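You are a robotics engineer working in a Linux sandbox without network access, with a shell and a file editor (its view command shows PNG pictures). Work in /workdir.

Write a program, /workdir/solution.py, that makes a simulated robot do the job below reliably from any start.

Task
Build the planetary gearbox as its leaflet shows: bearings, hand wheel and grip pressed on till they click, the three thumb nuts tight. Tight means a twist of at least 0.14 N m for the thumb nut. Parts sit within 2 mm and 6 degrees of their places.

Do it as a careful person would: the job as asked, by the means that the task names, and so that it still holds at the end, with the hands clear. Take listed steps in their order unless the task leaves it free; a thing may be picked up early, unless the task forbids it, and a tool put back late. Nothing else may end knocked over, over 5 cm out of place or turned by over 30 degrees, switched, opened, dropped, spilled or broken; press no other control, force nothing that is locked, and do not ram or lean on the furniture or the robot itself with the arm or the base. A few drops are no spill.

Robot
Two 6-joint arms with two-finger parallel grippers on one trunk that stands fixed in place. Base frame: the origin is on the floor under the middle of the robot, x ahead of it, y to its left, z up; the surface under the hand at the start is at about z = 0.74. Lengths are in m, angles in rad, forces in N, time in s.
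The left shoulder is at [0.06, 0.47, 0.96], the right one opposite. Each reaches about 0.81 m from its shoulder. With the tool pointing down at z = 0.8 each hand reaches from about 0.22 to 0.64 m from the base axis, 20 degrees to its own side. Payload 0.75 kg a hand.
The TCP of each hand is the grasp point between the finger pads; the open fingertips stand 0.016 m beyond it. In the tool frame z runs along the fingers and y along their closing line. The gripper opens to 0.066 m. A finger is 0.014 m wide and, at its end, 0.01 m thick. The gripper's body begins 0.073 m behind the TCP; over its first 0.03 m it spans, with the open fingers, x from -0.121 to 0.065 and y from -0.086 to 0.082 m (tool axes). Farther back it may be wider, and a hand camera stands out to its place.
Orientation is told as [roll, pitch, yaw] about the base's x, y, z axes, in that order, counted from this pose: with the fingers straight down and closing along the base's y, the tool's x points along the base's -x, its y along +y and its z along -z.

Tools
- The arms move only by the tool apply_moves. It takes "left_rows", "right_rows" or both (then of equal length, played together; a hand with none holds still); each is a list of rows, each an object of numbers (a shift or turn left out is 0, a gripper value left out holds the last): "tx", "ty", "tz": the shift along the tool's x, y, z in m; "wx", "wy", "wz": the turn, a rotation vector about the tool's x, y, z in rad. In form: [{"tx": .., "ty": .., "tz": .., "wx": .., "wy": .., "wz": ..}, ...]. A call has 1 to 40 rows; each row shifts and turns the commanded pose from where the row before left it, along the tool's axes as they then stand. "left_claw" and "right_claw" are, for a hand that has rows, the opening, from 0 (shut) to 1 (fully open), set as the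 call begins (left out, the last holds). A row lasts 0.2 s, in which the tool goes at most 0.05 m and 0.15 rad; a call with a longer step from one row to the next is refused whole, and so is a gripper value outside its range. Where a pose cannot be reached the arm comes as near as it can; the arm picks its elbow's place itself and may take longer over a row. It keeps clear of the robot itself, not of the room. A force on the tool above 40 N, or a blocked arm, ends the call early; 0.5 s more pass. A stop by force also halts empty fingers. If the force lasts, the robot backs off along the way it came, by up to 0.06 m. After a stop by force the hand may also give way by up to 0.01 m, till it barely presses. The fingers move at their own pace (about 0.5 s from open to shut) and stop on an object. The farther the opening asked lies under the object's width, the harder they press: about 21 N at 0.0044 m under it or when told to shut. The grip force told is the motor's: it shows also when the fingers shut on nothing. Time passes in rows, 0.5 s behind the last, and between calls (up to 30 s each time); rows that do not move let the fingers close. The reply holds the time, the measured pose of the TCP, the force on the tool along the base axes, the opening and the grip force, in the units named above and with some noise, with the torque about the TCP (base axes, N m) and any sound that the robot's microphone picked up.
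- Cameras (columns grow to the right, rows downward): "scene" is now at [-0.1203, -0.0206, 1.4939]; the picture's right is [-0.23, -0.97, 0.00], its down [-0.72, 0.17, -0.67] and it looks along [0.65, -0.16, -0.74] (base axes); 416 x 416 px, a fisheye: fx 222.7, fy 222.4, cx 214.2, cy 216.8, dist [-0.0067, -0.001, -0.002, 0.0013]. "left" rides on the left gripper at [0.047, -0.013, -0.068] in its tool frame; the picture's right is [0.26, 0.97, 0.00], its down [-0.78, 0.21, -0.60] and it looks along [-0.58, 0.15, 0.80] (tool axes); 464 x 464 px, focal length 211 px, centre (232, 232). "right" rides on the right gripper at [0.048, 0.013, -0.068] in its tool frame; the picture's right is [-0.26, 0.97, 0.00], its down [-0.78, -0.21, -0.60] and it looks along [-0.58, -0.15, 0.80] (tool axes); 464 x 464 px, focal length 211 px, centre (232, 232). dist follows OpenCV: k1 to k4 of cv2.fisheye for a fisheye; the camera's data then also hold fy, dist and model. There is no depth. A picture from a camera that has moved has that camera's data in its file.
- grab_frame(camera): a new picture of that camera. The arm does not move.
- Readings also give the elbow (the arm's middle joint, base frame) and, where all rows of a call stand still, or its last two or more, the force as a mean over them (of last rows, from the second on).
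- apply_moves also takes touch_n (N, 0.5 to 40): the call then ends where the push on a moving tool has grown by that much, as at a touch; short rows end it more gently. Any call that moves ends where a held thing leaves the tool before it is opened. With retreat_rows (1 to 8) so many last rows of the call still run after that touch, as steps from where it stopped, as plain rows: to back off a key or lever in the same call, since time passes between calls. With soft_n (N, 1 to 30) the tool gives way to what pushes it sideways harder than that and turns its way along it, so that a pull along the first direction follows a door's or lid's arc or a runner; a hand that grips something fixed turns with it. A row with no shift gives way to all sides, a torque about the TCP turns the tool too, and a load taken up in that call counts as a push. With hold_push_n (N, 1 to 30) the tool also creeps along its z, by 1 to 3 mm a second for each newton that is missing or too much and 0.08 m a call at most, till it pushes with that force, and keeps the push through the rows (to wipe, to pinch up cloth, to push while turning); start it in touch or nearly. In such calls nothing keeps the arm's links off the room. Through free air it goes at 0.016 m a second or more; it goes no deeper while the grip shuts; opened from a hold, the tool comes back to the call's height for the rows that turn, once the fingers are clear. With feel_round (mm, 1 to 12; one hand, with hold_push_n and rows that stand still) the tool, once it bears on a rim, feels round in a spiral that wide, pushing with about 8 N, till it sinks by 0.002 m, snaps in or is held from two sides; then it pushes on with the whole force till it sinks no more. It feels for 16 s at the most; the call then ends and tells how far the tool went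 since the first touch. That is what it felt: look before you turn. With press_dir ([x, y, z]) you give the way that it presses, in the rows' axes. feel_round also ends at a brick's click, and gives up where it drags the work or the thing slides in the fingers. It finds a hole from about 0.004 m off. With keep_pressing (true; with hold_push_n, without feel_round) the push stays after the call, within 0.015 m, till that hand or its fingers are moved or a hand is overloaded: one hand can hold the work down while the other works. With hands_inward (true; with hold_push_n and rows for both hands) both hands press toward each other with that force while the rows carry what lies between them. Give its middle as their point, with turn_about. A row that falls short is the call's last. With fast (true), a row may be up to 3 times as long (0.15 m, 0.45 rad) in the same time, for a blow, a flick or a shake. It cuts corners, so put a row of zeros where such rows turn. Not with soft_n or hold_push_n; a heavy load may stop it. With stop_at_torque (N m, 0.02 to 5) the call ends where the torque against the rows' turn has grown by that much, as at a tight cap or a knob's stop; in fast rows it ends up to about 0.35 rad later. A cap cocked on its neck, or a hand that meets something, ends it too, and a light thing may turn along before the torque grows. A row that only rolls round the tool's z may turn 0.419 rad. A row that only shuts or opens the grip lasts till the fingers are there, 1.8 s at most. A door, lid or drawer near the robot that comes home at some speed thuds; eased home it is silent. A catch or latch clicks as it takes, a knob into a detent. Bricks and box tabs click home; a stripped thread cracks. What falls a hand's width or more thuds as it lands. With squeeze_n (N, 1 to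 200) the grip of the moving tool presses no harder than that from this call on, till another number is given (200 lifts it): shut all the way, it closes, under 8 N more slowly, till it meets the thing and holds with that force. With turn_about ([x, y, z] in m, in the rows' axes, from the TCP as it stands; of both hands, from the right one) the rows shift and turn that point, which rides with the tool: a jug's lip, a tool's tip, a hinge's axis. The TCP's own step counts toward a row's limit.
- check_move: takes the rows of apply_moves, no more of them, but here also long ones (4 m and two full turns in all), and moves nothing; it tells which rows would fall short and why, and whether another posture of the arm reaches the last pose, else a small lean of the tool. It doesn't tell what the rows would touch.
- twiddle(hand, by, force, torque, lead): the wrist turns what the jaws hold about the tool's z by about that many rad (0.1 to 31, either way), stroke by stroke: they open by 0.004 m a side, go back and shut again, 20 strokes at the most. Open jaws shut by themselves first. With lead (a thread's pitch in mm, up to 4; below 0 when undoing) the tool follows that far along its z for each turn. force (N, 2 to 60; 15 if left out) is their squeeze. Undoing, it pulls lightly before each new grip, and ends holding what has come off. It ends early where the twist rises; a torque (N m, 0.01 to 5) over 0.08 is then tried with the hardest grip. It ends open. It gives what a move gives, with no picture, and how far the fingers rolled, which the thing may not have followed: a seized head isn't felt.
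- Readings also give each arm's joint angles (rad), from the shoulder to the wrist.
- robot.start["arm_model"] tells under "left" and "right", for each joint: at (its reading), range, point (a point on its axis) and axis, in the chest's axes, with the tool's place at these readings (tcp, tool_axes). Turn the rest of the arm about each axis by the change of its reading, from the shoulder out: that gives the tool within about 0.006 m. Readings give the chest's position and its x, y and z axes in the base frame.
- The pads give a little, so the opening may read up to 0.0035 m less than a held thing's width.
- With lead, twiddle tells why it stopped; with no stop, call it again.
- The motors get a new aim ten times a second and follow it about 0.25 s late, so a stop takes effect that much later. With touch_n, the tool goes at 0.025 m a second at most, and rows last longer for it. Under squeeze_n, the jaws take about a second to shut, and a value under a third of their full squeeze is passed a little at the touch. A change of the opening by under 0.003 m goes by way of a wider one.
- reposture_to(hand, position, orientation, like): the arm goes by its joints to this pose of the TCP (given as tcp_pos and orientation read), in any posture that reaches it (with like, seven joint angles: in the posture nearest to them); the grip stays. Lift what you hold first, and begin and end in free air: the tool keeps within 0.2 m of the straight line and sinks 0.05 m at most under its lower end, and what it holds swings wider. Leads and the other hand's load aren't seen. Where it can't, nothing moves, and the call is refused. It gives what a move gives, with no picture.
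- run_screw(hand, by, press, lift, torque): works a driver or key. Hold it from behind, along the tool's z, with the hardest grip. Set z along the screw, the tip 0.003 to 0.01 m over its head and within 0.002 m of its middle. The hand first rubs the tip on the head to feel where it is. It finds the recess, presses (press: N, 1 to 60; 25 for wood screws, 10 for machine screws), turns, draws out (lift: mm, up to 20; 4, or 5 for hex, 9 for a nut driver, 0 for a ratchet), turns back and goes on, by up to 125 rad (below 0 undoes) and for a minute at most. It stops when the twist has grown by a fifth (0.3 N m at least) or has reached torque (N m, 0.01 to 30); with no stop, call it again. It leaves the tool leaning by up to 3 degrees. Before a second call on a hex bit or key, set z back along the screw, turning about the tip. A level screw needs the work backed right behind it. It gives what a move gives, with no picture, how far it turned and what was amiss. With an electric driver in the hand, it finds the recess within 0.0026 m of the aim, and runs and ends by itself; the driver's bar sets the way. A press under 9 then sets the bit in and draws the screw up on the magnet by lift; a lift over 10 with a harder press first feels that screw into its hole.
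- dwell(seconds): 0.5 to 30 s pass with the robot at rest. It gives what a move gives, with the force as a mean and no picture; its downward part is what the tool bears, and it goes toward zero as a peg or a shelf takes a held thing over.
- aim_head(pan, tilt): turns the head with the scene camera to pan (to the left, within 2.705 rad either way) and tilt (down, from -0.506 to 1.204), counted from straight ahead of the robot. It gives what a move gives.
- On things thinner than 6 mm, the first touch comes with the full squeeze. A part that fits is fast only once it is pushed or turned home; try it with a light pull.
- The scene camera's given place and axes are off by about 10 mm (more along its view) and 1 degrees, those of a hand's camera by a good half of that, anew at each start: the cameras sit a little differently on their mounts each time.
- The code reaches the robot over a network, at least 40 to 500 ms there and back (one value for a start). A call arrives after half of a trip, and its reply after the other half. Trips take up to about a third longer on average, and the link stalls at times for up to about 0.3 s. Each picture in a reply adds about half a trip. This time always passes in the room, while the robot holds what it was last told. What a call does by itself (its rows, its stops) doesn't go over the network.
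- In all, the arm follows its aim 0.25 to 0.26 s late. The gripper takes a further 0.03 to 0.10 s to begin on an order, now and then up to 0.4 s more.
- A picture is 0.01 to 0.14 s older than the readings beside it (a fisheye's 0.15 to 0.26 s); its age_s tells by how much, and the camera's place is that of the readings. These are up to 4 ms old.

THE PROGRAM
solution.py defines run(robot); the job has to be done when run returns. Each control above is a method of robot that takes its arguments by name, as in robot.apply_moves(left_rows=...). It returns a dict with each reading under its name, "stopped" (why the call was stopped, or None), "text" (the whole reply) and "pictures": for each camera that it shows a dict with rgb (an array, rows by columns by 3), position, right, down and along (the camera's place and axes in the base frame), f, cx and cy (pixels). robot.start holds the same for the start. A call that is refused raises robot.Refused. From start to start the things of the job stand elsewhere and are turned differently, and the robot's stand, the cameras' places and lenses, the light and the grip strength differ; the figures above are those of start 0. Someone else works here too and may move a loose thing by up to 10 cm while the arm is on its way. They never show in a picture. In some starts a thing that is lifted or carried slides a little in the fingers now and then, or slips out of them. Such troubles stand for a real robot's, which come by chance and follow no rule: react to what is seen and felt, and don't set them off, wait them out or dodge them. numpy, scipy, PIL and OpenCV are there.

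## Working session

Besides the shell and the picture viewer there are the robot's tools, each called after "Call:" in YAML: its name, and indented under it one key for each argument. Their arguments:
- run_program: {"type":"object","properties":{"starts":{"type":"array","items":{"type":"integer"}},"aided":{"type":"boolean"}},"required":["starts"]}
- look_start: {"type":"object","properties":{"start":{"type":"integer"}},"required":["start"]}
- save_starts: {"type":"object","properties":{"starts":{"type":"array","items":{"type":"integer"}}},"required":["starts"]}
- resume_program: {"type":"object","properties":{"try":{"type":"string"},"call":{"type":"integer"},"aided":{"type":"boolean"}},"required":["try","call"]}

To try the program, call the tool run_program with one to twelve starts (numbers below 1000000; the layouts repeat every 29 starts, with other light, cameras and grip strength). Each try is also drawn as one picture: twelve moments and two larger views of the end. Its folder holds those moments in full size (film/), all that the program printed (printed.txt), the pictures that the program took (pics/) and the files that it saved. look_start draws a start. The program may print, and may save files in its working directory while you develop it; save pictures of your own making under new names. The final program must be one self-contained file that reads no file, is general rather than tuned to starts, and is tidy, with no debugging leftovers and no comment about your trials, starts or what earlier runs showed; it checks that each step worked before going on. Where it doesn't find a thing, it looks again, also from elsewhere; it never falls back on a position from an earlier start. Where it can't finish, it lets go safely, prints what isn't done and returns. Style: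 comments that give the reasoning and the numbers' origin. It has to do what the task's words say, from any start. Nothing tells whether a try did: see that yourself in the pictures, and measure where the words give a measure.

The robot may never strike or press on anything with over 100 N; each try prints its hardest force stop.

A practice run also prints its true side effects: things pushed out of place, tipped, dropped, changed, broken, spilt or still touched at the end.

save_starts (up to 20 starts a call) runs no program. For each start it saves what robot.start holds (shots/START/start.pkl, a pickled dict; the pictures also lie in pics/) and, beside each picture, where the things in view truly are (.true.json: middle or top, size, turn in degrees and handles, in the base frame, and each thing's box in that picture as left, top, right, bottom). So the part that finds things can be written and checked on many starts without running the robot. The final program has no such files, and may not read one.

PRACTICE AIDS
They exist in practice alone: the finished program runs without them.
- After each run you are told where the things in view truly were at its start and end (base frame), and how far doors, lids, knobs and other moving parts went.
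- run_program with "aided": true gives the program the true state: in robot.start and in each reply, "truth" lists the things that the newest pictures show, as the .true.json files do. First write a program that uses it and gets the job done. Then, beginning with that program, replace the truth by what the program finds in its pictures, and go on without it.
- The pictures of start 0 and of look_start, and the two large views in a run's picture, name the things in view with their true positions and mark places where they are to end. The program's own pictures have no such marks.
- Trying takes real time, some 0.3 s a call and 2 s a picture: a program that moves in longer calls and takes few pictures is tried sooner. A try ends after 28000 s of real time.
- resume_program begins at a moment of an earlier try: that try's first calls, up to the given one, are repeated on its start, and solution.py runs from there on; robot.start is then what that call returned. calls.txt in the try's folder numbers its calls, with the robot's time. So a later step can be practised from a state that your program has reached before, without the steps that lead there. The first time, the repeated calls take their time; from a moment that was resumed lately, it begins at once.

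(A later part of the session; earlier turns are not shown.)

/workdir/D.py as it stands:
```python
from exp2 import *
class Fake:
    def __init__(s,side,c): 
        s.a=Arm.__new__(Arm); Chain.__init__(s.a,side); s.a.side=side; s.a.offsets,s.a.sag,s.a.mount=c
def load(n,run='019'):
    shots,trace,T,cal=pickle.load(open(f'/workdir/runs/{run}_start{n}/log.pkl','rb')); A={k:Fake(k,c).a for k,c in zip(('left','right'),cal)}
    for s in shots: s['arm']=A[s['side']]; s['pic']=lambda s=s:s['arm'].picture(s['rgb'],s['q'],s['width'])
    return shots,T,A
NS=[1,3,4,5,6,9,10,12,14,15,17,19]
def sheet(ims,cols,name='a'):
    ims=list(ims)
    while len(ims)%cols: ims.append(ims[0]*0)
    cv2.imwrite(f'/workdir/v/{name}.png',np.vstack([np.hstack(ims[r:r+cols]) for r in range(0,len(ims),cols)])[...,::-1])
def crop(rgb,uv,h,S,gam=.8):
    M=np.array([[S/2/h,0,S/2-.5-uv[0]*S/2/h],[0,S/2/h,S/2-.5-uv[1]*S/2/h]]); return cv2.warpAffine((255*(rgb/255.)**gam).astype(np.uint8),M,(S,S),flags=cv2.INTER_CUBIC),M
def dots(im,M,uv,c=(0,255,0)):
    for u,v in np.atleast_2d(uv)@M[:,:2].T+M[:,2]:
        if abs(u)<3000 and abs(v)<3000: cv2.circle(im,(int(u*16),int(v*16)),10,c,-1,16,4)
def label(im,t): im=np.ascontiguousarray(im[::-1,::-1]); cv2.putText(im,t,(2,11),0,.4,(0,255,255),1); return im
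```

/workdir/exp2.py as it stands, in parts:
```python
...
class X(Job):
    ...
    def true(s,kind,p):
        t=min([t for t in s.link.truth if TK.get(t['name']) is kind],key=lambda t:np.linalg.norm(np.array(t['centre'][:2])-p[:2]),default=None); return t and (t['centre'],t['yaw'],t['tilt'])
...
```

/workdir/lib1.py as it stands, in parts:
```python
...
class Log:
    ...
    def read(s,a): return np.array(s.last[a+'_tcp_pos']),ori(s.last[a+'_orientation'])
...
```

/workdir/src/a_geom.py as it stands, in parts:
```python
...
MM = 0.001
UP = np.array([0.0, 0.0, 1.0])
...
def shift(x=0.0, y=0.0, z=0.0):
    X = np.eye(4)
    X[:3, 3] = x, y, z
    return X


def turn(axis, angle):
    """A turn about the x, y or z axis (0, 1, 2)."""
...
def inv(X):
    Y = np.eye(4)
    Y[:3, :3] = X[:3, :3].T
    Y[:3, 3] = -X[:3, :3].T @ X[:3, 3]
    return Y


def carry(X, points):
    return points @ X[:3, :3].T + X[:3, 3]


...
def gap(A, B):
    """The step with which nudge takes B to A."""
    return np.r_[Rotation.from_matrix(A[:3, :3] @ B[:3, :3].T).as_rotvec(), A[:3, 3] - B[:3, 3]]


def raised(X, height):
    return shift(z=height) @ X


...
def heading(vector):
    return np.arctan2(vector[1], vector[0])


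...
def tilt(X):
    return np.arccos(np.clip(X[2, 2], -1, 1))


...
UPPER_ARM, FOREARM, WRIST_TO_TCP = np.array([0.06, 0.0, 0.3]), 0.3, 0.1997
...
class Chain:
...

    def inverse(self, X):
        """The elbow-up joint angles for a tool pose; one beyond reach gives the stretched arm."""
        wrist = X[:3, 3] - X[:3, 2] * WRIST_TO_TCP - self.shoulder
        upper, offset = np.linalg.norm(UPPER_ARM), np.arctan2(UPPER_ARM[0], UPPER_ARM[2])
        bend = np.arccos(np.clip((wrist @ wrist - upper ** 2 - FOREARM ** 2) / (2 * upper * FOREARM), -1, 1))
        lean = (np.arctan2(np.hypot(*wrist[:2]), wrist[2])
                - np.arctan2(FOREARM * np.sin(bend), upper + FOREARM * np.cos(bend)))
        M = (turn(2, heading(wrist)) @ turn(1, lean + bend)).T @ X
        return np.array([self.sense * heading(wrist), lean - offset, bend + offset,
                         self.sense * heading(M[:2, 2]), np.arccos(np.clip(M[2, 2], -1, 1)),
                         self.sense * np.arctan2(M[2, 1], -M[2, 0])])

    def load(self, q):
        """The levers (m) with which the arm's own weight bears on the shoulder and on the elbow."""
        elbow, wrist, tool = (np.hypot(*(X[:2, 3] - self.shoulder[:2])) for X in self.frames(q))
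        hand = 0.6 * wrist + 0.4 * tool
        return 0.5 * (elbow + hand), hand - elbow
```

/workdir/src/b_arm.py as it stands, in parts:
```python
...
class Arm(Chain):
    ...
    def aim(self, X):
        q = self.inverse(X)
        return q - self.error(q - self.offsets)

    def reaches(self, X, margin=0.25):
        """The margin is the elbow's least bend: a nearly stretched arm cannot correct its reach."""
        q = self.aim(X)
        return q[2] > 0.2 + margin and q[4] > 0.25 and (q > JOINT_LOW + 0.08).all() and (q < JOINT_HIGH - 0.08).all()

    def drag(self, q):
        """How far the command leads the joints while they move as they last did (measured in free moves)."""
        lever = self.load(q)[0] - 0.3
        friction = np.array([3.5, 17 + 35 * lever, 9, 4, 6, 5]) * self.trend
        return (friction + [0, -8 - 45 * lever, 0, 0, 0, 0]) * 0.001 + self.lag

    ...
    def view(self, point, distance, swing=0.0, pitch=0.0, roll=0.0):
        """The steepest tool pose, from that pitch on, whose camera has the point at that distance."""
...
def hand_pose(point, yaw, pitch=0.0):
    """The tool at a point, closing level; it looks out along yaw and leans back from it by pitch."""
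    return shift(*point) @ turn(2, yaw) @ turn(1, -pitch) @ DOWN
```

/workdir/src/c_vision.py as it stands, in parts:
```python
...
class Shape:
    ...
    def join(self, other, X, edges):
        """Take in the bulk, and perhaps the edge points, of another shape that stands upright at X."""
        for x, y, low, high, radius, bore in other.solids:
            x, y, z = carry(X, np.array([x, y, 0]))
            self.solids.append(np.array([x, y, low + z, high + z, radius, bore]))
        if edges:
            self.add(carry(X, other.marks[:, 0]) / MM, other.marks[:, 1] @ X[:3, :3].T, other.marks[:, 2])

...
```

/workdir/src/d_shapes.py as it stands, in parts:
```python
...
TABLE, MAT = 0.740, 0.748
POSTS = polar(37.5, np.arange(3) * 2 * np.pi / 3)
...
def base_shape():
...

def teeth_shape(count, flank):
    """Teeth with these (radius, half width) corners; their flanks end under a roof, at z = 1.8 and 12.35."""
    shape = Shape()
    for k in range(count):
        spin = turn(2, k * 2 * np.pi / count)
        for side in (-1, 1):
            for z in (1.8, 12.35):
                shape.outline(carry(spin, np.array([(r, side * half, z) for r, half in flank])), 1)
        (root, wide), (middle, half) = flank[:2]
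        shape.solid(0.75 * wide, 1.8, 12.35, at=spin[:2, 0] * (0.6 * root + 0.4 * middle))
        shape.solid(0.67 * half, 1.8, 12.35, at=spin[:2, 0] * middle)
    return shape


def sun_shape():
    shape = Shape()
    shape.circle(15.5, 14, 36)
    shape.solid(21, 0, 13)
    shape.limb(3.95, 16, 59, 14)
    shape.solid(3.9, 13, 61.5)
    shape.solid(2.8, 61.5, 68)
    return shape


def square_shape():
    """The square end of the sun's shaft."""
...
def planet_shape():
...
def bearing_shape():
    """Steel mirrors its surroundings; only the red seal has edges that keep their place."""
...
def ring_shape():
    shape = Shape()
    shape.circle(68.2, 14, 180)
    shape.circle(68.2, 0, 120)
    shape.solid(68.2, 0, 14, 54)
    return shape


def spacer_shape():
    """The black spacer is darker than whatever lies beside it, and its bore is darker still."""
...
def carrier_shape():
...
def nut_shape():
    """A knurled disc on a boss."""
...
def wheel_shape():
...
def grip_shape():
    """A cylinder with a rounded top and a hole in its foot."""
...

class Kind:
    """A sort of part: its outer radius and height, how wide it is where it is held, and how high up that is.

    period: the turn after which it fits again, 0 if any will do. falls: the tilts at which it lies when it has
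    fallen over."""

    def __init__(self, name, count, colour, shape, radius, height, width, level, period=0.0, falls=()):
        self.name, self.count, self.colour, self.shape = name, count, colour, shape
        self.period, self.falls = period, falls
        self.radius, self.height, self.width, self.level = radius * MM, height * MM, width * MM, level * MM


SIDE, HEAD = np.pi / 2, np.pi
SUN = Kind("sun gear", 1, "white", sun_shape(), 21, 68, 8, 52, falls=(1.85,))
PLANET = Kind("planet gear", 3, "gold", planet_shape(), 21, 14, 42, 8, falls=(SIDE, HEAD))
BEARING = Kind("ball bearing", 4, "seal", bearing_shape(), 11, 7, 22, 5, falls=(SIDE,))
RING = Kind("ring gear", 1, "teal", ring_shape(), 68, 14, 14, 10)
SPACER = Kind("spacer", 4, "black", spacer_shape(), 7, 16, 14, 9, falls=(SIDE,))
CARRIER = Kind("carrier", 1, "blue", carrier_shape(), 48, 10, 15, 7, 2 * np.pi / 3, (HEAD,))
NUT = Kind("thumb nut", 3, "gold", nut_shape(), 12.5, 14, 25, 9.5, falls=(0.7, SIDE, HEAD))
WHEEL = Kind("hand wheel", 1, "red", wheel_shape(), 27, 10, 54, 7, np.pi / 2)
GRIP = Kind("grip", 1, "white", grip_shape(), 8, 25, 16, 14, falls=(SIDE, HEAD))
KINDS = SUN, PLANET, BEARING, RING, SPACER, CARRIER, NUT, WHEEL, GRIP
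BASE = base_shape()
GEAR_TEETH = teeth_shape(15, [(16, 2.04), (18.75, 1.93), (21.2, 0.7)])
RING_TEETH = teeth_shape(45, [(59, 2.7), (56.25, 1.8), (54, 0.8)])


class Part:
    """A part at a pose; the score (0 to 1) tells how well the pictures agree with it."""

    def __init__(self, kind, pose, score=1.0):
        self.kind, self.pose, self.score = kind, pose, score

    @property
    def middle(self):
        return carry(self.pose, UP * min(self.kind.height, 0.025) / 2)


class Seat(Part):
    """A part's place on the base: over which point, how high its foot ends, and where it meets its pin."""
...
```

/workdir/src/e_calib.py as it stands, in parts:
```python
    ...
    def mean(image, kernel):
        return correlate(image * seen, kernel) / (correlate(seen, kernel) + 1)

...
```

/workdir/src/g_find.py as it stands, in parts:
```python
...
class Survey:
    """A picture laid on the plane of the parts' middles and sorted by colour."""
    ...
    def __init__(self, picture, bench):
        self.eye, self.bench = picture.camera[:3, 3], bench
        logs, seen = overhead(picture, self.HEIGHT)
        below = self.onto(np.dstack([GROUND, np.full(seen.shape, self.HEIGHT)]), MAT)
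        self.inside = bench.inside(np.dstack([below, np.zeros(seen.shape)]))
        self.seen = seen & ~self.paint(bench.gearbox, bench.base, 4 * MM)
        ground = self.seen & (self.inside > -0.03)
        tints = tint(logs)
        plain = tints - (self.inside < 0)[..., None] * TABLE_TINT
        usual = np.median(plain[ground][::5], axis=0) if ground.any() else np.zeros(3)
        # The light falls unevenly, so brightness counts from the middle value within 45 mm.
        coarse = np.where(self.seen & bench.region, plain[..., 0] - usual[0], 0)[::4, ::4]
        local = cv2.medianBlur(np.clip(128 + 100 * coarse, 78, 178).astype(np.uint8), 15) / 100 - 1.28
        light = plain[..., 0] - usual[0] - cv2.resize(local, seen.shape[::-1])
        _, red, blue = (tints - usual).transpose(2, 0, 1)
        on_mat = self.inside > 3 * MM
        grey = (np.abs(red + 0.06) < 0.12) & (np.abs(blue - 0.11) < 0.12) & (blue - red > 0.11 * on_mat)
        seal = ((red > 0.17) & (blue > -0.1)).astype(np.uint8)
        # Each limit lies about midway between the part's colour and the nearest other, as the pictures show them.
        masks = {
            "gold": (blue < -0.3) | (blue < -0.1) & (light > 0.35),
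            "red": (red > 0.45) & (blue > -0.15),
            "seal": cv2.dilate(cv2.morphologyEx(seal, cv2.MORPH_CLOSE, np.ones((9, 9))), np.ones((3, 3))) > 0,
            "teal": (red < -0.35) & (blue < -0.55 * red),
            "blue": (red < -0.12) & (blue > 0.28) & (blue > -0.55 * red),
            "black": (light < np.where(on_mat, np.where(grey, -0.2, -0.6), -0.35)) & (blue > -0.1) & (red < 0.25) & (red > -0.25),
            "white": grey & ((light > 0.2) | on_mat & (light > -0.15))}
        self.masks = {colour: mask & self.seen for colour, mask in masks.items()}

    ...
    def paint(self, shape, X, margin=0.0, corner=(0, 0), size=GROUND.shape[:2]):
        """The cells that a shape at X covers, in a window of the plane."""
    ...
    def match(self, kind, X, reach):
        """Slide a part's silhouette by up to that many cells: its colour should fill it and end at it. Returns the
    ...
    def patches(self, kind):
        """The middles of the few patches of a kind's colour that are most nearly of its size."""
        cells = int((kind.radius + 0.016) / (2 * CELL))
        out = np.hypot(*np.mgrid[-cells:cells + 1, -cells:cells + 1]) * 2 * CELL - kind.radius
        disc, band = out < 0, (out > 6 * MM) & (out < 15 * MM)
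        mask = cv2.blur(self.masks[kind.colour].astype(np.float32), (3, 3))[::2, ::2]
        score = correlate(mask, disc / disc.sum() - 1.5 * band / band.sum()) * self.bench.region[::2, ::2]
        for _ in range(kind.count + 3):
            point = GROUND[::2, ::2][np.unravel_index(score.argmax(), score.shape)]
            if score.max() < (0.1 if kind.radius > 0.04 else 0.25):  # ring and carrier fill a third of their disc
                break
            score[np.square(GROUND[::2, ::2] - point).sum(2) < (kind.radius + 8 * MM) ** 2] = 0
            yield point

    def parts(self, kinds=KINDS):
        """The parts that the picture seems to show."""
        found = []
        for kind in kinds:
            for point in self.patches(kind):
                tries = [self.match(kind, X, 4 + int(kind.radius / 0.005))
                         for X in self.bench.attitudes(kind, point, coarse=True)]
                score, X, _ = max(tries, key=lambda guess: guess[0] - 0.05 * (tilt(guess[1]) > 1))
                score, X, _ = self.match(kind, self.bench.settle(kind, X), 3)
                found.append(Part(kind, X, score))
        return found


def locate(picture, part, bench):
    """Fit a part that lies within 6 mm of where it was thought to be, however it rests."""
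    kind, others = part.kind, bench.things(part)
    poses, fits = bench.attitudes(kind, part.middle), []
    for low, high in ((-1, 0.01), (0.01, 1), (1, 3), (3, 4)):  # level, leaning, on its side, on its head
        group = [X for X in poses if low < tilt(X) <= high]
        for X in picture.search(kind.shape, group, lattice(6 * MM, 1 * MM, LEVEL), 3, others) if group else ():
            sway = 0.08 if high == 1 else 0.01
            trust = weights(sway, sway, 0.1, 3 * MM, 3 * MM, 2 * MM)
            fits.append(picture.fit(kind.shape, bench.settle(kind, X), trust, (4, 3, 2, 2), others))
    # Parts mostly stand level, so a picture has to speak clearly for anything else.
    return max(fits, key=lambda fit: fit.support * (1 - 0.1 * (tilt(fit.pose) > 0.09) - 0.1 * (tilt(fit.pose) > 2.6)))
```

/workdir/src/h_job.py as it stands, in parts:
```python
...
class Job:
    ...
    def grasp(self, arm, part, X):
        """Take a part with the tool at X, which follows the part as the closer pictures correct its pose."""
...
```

```bash
cd /workdir && cat > src/f_plan.py <<'EOF'


# ---------------------------------------------------------------- what lies where, and how the hands get at it

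PAD = np.array([3.0, 0, 10]) * MM  # the middle of the patch with which the fingertips hold a thing
AXIS_PAD = np.array([0.0, 0, 10]) * MM  # a nut is held on the wrist's axis instead
SLACK = 14 * MM  # how much wider than a part the fingers open
MAT_SIZE = np.array([0.32, 0.70])
YAWS = np.arange(36) * np.pi / 18
PITCHES = np.arange(-11, 18) * 0.05  # farther either way, the gripper's body would come down on the table
BODY = np.array([(x, y, -73) for x in np.linspace(-121, 65, 13) for y in np.linspace(-86, 82, 12)]) * MM
FINGER = np.array([(x, y, 16 - back) for back in (0, 5, 11, 18, 26, 36, 48, 62)  # as seen, and at least 14 by 10
                   for x in np.linspace(min(-7, -0.7 - 0.361 * back), 9.3 + 0.167 * back, 4)
                   for y in np.linspace(0, max(10, 0.52 * back), 3)]) * MM


def finger_points(opening, tips=False):
    points = (FINGER[:12] if tips else FINGER) + [0, opening / 2, 0]
    return np.vstack([points, points * [1, -1, 1]])


def lowest(kind, X):
    """The height of a part's lowest point."""
    x, y, low, high, radius, _ = np.array(kind.shape.solids).T
    return min((carry(X, np.c_[x, y, z])[:, 2] - radius * np.sin(tilt(X))).min() for z in (low, high))


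def upright(X):
    return tilt(X) < 0.09


def lying(X):
    return 1 < tilt(X) < 2.4


def level(X, height):
    return shift(*X[:2, 3], height) @ turn(2, heading(X[:, 0]))


def lean(X):
    """How far a tool is from pointing straight down."""
    return np.pi - tilt(X)


def needed_pitch(arm, point):
    """The least pitch with which an arm can work at a point."""
    yaw = heading(point - arm.shoulder)
    return next((pitch for pitch in PITCHES[11:] if arm.works(hand_pose(point, yaw, pitch))), np.inf)


def span(kind, in_hand):
    """How wide a part is between the fingers."""
    slant = min(1.0, abs(in_hand[1, 2]))
    return kind.width * np.sqrt(1 - slant ** 2) + min(kind.height, 0.025) * slant


def cells(points):
    return tuple(np.clip(np.round((points[..., :2] - GROUND[0, 0]) / CELL), 0, np.array(GROUND.shape[:2]) - 1)
                 .astype(int).T)


class Bench:
    """The mat, the gearbox as far as it is built, and the loose parts."""

    def __init__(self):
        self.mat = self.region = self.base = None
        self.gearbox, self.fitted, self.loose = base_shape(), [], []
        self.mirages = []  # what looked like a part from afar, and did not from nearby
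        self.clutter = np.ones(GROUND.shape[:2], bool)  # where the ground is not known to be bare: pegs, above all
        self.spurned = []  # tool poses that have failed

    def lay_out(self, mat):
        """Parts may lie on the mat or beside it, between the table's front edge and the leaflet."""
        x, y, _ = carry(inv(mat), np.dstack([GROUND, np.zeros(GROUND.shape[:2])])).transpose(2, 0, 1)
        self.mat, self.region = mat, (x > -0.195) & (x < 0.25) & (np.abs(y) < 0.53) & (GROUND[..., 1] > -0.48)

    def add(self, seat):
        """Bearings and the carrier have no play on the base, so their edges help to follow it."""
        self.fitted.append(seat)
        self.gearbox.join(seat.kind.shape, seat.pose, edges=seat.kind in (BEARING, CARRIER))

    def place(self, seat):
        return self.base @ seat.pose

    def inside(self, points):
        """How far within the mat's outline points are."""
        return (MAT_SIZE / 2 - np.abs(carry(inv(self.mat), points)[..., :2])).min(-1)

    def floor(self, points, margin=0.0):
        return np.where(self.inside(points) > -margin, MAT, TABLE)

    def settle(self, kind, X):
        """The pose lowered onto the ground: a level part on what is under its middle, another under its low side."""
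        point = X[:3, 3] + kind.radius * X[2, 2] * np.r_[X[:2, 2], 0] / max(np.sin(tilt(X)), 0.1)
        return raised(X, self.floor(point) + kind.perch * upright(X) - lowest(kind, X))

    def outward(self, kind, point):
        """The way off the mat, if a part there may be astride its edge."""
        local = carry(inv(self.mat), np.r_[point[:2], 0])[:2]
        over = np.abs(local) - MAT_SIZE / 2
        if -8 * MM < over.max() < kind.radius + 6 * MM:
            return heading(self.mat[:2, over.argmax()] * np.sign(local[over.argmax()]))
        return None

    def attitudes(self, kind, point, coarse=False):
        """The poses in which a part may rest about a point: level, leaning off the mat's edge, or fallen over."""
        leans, outward = [(0.0, 0.0)], self.outward(kind, point)
        if outward is not None:  # the mat is 8 mm thick, and the part rests on it with at least its radius
            steepest = 0.9 if kind is NUT else min(0.9, 0.009 / kind.radius)
            leans += [(steepest * share, outward) for share in ((0.8,) if coarse else (0.3, 0.5, 0.7, 0.85, 1))]
        for fall in kind.falls:
            leans += [(fall, yaw) for yaw in (YAWS[:1] if fall == HEAD else YAWS[::4 if coarse else 1])]
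        spins = {CARRIER: YAWS[:24] / 2, WHEEL: YAWS[:1 if coarse else 36]}.get(kind, [0])
        centre = UP * min(kind.height, 0.016) / 2
        return [self.settle(kind, shift(*point[:2]) @ turn(2, yaw) @ turn(1, slope) @ turn(2, spin) @ shift(*-centre))
                for slope, yaw in leans for spin in spins]

    def things(self, point, reach, but=None):
        """The shapes and poses of what surely stands within reach of a point."""
        sure = [part for part in self.loose if part is not but and part.score > 0.7]
        return [(shape, X) for shape, X, size in [(self.gearbox, self.base, 0.075)]
                + [(part.kind.shape, part.pose, max(part.kind.radius, part.kind.height)) for part in sure]
                if np.hypot(*(X[:2, 3] - point[:2])) < reach + size]

    def room(self, X, opening, but=None):
        """The hand's clearance. The body is far from the TCP, where errors are larger, and keeps 4 mm more."""
        fingers, body = carry(X, finger_points(opening)), carry(X, BODY)
        room = min(0.02, (body[:, 2] - self.floor(body)).min() - 4 * MM)
        for points, reach, spare in ((fingers, 0.07, 0), (body[body[:, 2] < MAT + 0.12], 0.18, 4 * MM)):
            for shape, Y in self.things(X[:3, 3], reach, but) if len(points) else ():
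                room = min(room, shape.distance(carry(inv(Y), points)).min() - spare)
        return room

    def cost(self, arm, X, opening, but=None):
        """How awkward a pose is, in rad of pitch; infinite if it will not do."""
        if not arm.works(X):
            return np.inf
        room, q = self.room(X, opening, but), arm.aim(X)
        if room < -1.5 * MM:  # the points on the fingers overstate them by more than that
            return np.inf
        # The leaflet stands behind the mat and leans back, so the body should not reach far over that edge.
        body = carry(X, BODY)
        beyond = (carry(inv(self.mat), body)[:, 0] - MAT_SIZE[0] / 2 - 0.3 * (body[:, 2] - TABLE)).max()
        failed = sum(np.linalg.norm(gap(X, Y) / ([0.4] * 3 + [0.02] * 3)) < 1 for Y in self.spurned)
        return (0.5 * lean(X) + 60 * max(0, 6 * MM - room) + 0.05 * abs(q[5]) + 0.1 * abs(q[3])
                + 0.3 * max(0, 0.9 - q[2]) + 10 * max(0, beyond - 0.04) + 0.5 * failed)

    def handles(self, part):
        """The points at which the fingers may take a part, each with the hand's yaw."""
        kind, X = part.kind, part.pose
        if kind is RING:  # by the rim, teeth and all
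            frames = [turn(2, yaw) @ shift(y=side * 0.0612) for yaw in YAWS[::2] for side in (-1, 1)]
        elif kind is CARRIER:  # by an arm, between hub and eye
            frames = [turn(2, k * kind.period) @ shift(x=0.022) @ turn(2, flip) for k in range(3) for flip in (0, np.pi)]
        else:  # across the axis; what lies on its side is taken squarely across or by its ends
            yaws = heading(X[:, 2]) + (YAWS[::9] if lying(X) else YAWS[::18] if 0.15 < tilt(X) < 3 else YAWS)
            return [(carry(X, UP * kind.level), yaw) for yaw in yaws]
        return [(carry(X @ frame, UP * kind.level), heading((X @ frame)[:, 0])) for frame in frames]

    def grasps(self, arm, part, pitch):
        """The (cost, tool pose) of each way to take a part at that pitch, the best first. The pads go to the
        handle, or as near as keeps the fingertips off the ground and above the part's foot."""
        found, kind = [], part.kind
        for point, yaw in self.handles(part):
            X = hand_pose(point, yaw, pitch) @ shift(*-(AXIS_PAD if kind is NUT else PAD))
            opening = span(kind, inv(X) @ part.pose) + SLACK
            tips = carry(X, finger_points(opening, tips=True))
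            ground = np.maximum(self.floor(tips, 2 * MM), part.pose[2, 3] * upright(part.pose)) + 1.5 * MM
            X = raised(X, max(0.0, (ground - tips[:, 2]).max()))
            depth = point[2] - carry(X, finger_points(0, tips=True))[:, 2].min() - 2 * MM * lying(part.pose)
            if depth > -1 * MM:
                cost = (self.cost(arm, X, opening, part) + 100 * max(0, 2.5 * MM - depth)
                        + abs(X[:3, 1] @ part.pose[:3, 2]) + self.clutter[cells(tips)].mean() * (kind is not SUN))
                found.append((cost, X))
        return sorted((grasp for grasp in found if grasp[0] < np.inf), key=lambda grasp: grasp[0])

    def placing(self, arm, seat, in_hand):
        """The cost and the tool pose of the best way to bring a part that is held so to its seat."""
        kind = seat.kind
        poses = [self.place(seat) @ turn(2, spin) @ inv(in_hand)
                 for spin in (np.arange(0, 6.28, kind.period) if kind.period else YAWS)]
        if lean(poses[0]) > seat.steepest:
            return np.inf, None
        return min(((self.cost(arm, raised(X, seat.release), kind.width + SLACK), X) for X in poses),
                   key=lambda placing: placing[0])

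    def spots(self, kind, arm):
        """Bare places on the mat, each with the pitch that an arm needs there; the handiest first."""
        free = cv2.distanceTransform((~self.clutter).view(np.uint8), cv2.DIST_L2, 3)[::10, ::10].ravel() * CELL
        points = np.c_[GROUND[::10, ::10].reshape(-1, 2), np.full(len(free), MAT)]
        free = np.minimum(free, self.inside(points))
        for shape, X in self.things(self.mat[:3, 3], 1):
            free = np.minimum(free, shape.distance(carry(inv(X), points + UP * 5 * MM)) - 8 * MM)
        free -= kind.radius
        far = np.linalg.norm((points - arm.shoulder)[:, :2], axis=1)
        cost = 10 * np.maximum(0, far - 0.57) + 10 * np.maximum(0, 0.03 - free) + 0.5 * np.abs(far - 0.5)
        return [(cost[k], points[k]) for k in np.argsort(cost) if free[k] > 8 * MM]

    def setting(self, arm, kind, in_hand, spots):
        """The cost and the tool pose of the best way to set a held part down on one of the spots."""
        cost, pitch = righting(kind, in_hand)
        best, tried = (np.inf, None), 0
        for spot_cost, spot in spots:
            if tried > 8 or cost + spot_cost > best[0]:
                break
            poses = []
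            for yaw in YAWS[::3]:
                X = hand_pose(spot, yaw, pitch)
                X = shift(*(spot - carry(X @ in_hand, UP * min(kind.height, 0.016) / 2))[:2]) @ X
                tips = carry(X, finger_points(0, tips=True))[:, 2].min()
                poses.append(raised(X, MAT - min(lowest(kind, X @ in_hand), tips)))
            costs = [self.cost(arm, X, span(kind, in_hand) + SLACK) + cost + spot_cost for X in poses]
            tried += min(costs) < np.inf
            if min(costs) < best[0]:
                best = min(costs), poses[np.argmin(costs)]
        return best


def righting(kind, in_hand):
    """The hand's pitch at which a held part is best set down, and what is still amiss with it then. It rights
    itself from 0.3 rad; one that cannot be brought so far in one go is laid on its side."""
    tilts = np.array([tilt(hand_pose(UP, 0, pitch) @ in_hand) for pitch in PITCHES])
    if kind in (SPACER, BEARING):  # either end will do
        tilts = np.minimum(tilts, np.pi - tilts)
    costs = np.where(tilts < 0.35, 3 * tilts, 2 + 3 * np.abs(tilts - SIDE)) + 0.5 * np.abs(PITCHES)
    return costs.min(), PITCHES[costs.argmin()]
EOF
python3 - <<'EOF'
s=open('/workdir/src/g_find.py').read()
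s=s.replace("self.seen = seen & ~self.paint(","self.seen = seen & bench.region & ~self.paint(").replace("np.where(self.seen & bench.region,","np.where(self.seen,")
s=s.replace(" * self.bench.region[::2, ::2]","")
s=s.replace("def parts(self, kinds=KINDS):","def parts(self, kinds):")
s=s.replace("found.append(Part(kind, X, score))","found.append(Part(kind, X, score, np.linalg.norm(X[:3, 3] - self.eye)))")
s=s.replace("bench.things(part)\n","bench.things(part.middle, 0.06, part)\n")
s=s.replace("3 * MM, 3 * MM, 2 * MM)","3 * MM, 3 * MM, 2 * MM + kind.perch)")
s=s.replace('''def locate(''','''def note(picture, bench):
    """Bring the loose parts and the bare ground up to date with a picture; the nearer picture counts."""
    survey, fitted = Survey(picture, bench), [seat.kind for seat in bench.fitted]
    parts = survey.parts([kind for kind in KINDS if fitted.count(kind) < kind.count])
    for part in bench.loose:
        score, X, shown = survey.match(part.kind, part.pose, 8)
        distance = np.linalg.norm(X[:3, 3] - survey.eye)
        if shown > 0.9 and (distance < part.distance + 0.02 or score < 0.1 and distance < 0.3):
            part = Part(part.kind, X, score, distance)
        parts.append(part)
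    bench.loose = []
    for part in sorted(parts, key=lambda part: -part.score):
        taken = bench.loose + [mirage for mirage in bench.mirages if mirage.kind is part.kind and part.score < 0.8]
        if part.score > 0.25 and not any(part.overlaps(other) or other.overlaps(part) for other in taken):
            bench.loose.append(part)
    near = survey.seen & (np.square(GROUND - survey.eye[:2]).sum(2) < 0.22 ** 2)
    clutter = cv2.morphologyEx(np.any(list(survey.masks.values()), 0).view(np.uint8), cv2.MORPH_OPEN, np.ones((2, 2)))
    for part in bench.loose:
        if part.score > 0.7:
            clutter[survey.paint(part.kind.shape, part.pose, 3 * MM)] = 0
    bench.clutter[near] = clutter[near]


def locate(''')
open('/workdir/src/g_find.py','w').write(s)

s=open('/workdir/src/d_shapes.py').read()
a=s.index('class Kind:'); b=s.index('SIDE, HEAD')
s=s[:a]+'''class Kind:
    """A sort of part: its outer radius and height, how wide it is where it is held, and how high up that is.

    period: the turn after which it fits again, 0 if any will do. falls: the tilts at which it lies when it has
    fallen over. perch: how high it waits on a peg. straddle: the opening with which the fingertips press on it."""

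    def __init__(self, name, count, colour, shape, radius, height, width, level, straddle, period=0.0, falls=(),
                 perch=0):
        self.name, self.count, self.colour, self.shape = name, count, colour, shape
        self.radius, self.height, self.width, self.level = radius * MM, height * MM, width * MM, level * MM
        self.straddle, self.period, self.falls, self.perch = straddle * MM, period, falls, perch * MM


SIDE, HEAD = np.pi / 2, np.pi
SUN = Kind("sun gear", 1, "white", sun_shape(), 21, 68, 8, 52, 0, falls=(1.85,))
PLANET = Kind("planet gear", 3, "gold", planet_shape(), 21, 14, 42, 8, 24, falls=(SIDE, HEAD))
BEARING = Kind("ball bearing", 4, "seal", bearing_shape(), 11, 7, 22, 5, 11.5, falls=(SIDE,), perch=6)
RING = Kind("ring gear", 1, "teal", ring_shape(), 68, 14, 14, 10, 0)
SPACER = Kind("spacer", 4, "black", spacer_shape(), 7, 16, 14, 9, 10, falls=(SIDE,))
CARRIER = Kind("carrier", 1, "blue", carrier_shape(), 48, 10, 15, 7, 23, 2 * np.pi / 3, (HEAD,))
NUT = Kind("thumb nut", 3, "gold", nut_shape(), 12.5, 14, 25, 9.5, 12, falls=(0.7, SIDE, HEAD))
WHEEL = Kind("hand wheel", 1, "red", wheel_shape(), 27, 10, 54, 7, 12, np.pi / 2)
GRIP = Kind("grip", 1, "white", grip_shape(), 8, 25, 16, 14, 0, falls=(SIDE, HEAD))
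KINDS = SUN, PLANET, BEARING, RING, SPACER, CARRIER, NUT, WHEEL, GRIP
BASE, SHAFT_END = base_shape(), square_shape()


class Part:
    """A part at a pose; the score (1 at most) tells how well it showed in a picture taken from that distance."""

    def __init__(self, kind, pose, score=1.0, distance=0.0):
        self.kind, self.pose, self.score, self.distance = kind, pose, score, distance

    @property
    def middle(self):
        return carry(self.pose, UP * min(self.kind.height, 0.025) / 2)

    def overlaps(self, other):
        near = other.kind.shape.distance(carry(inv(other.pose), self.middle)) < 0.6 * min(self.kind.radius, 0.02)
        return near or np.linalg.norm((self.middle - other.middle)[:2]) < 0.012


class Seat(Part):
    """A part's place on the base, and the way there.

    Built from heights of the part's foot over the mat (mm): where it ends, where it meets a pin, where it meets
    teeth or a square that it has to be turned to (by steps of twist), and where the fingers let it go."""

    def __init__(self, kind, at, foot, pins, teeth, twist, release, click):
        super().__init__(kind, shift(*np.r_[at, foot] * MM))
        self.gates = [((height - foot) * MM, height in pins) for height in pins + teeth]
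        self.entry, self.release = self.gates[0][0], (release - foot) * MM
        self.twist, self.click = twist, click
        self.steepest = 0.13 if kind is NUT else 0.5  # the hand's lean; a nut is turned about the hand's own axis


def leaflet():
    """The seats in the leaflet's order. Each part rests on the one before; the posts end at 61 mm, the sun's shaft
    at 80. A twist is a third of the pitch of 15 or 45 teeth, or a fifth of the square's. A bearing's pocket has no
    room for the fingers."""
    middle, posts = [(0, 0)], list(POSTS)
    return [Seat(kind, at, *way) for kind, places, *way in (
        (SUN, middle, 12, [19.6], [], 0, 12, False),
        (PLANET, posts, 12, [61], [26, 20], 0.14, 13, False),
        (BEARING, posts, 20, [61], [], 0, 27, True),
        (RING, middle, 12, [], [26, 20], 0.047, 14, False),
        (SPACER, posts, 27, [61], [], 0, 30, False),
        (CARRIER, middle, 43, [80, 61], [], 0, 46, False),
        (BEARING, middle, 47, [80], [], 0, 54, True),
        (NUT, posts, 53, [61], [], 0, 53, False),
        (SPACER, middle, 54, [80], [], 0, 58, False),
        (WHEEL, middle, 70, [], [80], 0.31, 74, True),
        (GRIP, middle, 80, [92], [], 0, 86, True)) for at in places]
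'''
a=s.index('def teeth_shape'); b=s.index('def sun_shape'); open('/workdir/teeth_old.txt','w').write(s[a:b]); s=s[:a]+s[b:]
open('/workdir/src/d_shapes.py','w').write(s)

s=open('/workdir/src/a_geom.py').read()
s=s.replace('''    def inverse(self, X):
        """The elbow-up joint angles for a tool pose; one beyond reach gives the stretched arm."""''','''    def inverse(self, X, least=0.0):
        """The elbow-up joint angles for a tool pose; one beyond reach gives the elbow its least bend."""''')
s=s.replace("(2 * upper * FOREARM), -1, 1))","(2 * upper * FOREARM), -1, np.cos(least)))")
open('/workdir/src/a_geom.py','w').write(s)
s=open('/workdir/src/b_arm.py').read()
s=s.replace("        q = self.inverse(X)\n","        q = self.inverse(X, 0.18)\n")
s=s.replace('''    def drag(self, q):''','''    def works(self, X):
        """Whether the hand can come down to X from above."""
        return self.reaches(X) and self.reaches(raised(X, 0.06), 0.2)

    def drag(self, q):''')
open('/workdir/src/b_arm.py','w').write(s)
EOF
cat > t_reach.py <<'EOF'
from D import *
import json
A=[Fake(k,(np.zeros(6),np.zeros(2),None)).a for k in('left','right')]
for n in range(20):
    T=[t for f in glob.glob(f'shots/{n}/pics/*.true.json') for t in json.load(open(f))['things']]
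    b=[t for t in T if t['name']=='gearbox base'][0]; B=shift(*b['centre'][:2],MAT)@turn(2,np.radians(b['yaw']+90))
    P=[carry(B,np.r_[p*MM,.07]) for p in list(POSTS)+[np.zeros(2)]]
    print(n,b['centre'][:2],b['yaw'],[['%.2f'%needed_pitch(a,p) for p in P] for a in A])
EOF
python3 t_reach.py | tr -d "'"
```

```text
0 [0.337, 0.11] -1.0 [[0.00, 0.00, 0.00, 0.00], [0.45, 0.15, 0.25, 0.30]]
1 [0.348, 0.022] 83.0 [[0.00, 0.00, 0.00, 0.00], [0.00, 0.00, 0.10, 0.00]]
2 [0.402, 0.216] -91.0 [[0.00, 0.00, 0.00, 0.00], [inf, inf, 0.80, inf]]
3 [0.385, 0.005] -90.0 [[0.00, 0.00, 0.00, 0.00], [0.05, 0.05, 0.00, 0.00]]
4 [0.435, 0.055] -90.0 [[0.00, 0.00, 0.00, 0.00], [0.40, 0.35, 0.10, 0.30]]
5 [0.338, 0.007] 86.0 [[0.00, 0.00, 0.00, 0.00], [0.00, 0.00, 0.00, 0.00]]
6 [0.34, 0.083] -74.0 [[0.00, 0.00, 0.00, 0.00], [0.30, 0.25, 0.00, 0.15]]
7 [0.385, 0.105] -90.0 [[0.00, 0.00, 0.00, 0.00], [0.45, 0.45, 0.20, 0.35]]
8 [0.394, -0.003] -90.0 [[0.10, 0.00, 0.05, 0.00], [0.05, 0.00, 0.00, 0.00]]
9 [0.391, 0.019] -89.0 [[0.00, 0.00, 0.00, 0.00], [0.15, 0.10, 0.00, 0.00]]
10 [0.392, -0.004] -91.0 [[0.10, 0.00, 0.05, 0.00], [0.05, 0.00, 0.00, 0.00]]
11 [0.402, 0.144] -89.0 [[0.00, 0.00, 0.00, 0.00], [0.75, 0.75, 0.40, 0.60]]
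12 [0.358, 0.05] -15.0 [[0.00, 0.00, 0.00, 0.00], [0.25, 0.00, 0.00, 0.05]]
13 [0.396, 0.124] -93.0 [[0.00, 0.00, 0.00, 0.00], [0.60, 0.60, 0.30, 0.50]]
14 [0.435, 0.155] -90.0 [[0.00, 0.00, 0.00, 0.00], [inf, inf, 0.55, 0.80]]
15 [0.385, 0.205] -90.0 [[0.00, 0.00, 0.00, 0.00], [inf, inf, 0.65, inf]]
16 [0.335, 0.016] 54.0 [[0.00, 0.00, 0.00, 0.00], [0.00, 0.00, 0.00, 0.00]]
17 [0.447, 0.038] 85.0 [[0.00, 0.15, 0.00, 0.00], [0.15, 0.20, 0.45, 0.25]]
18 [0.435, 0.105] -90.0 [[0.00, 0.00, 0.00, 0.00], [0.65, 0.60, 0.30, 0.50]]
19 [0.435, 0.055] -90.0 [[0.00, 0.00, 0.00, 0.00], [0.40, 0.35, 0.10, 0.30]]
```

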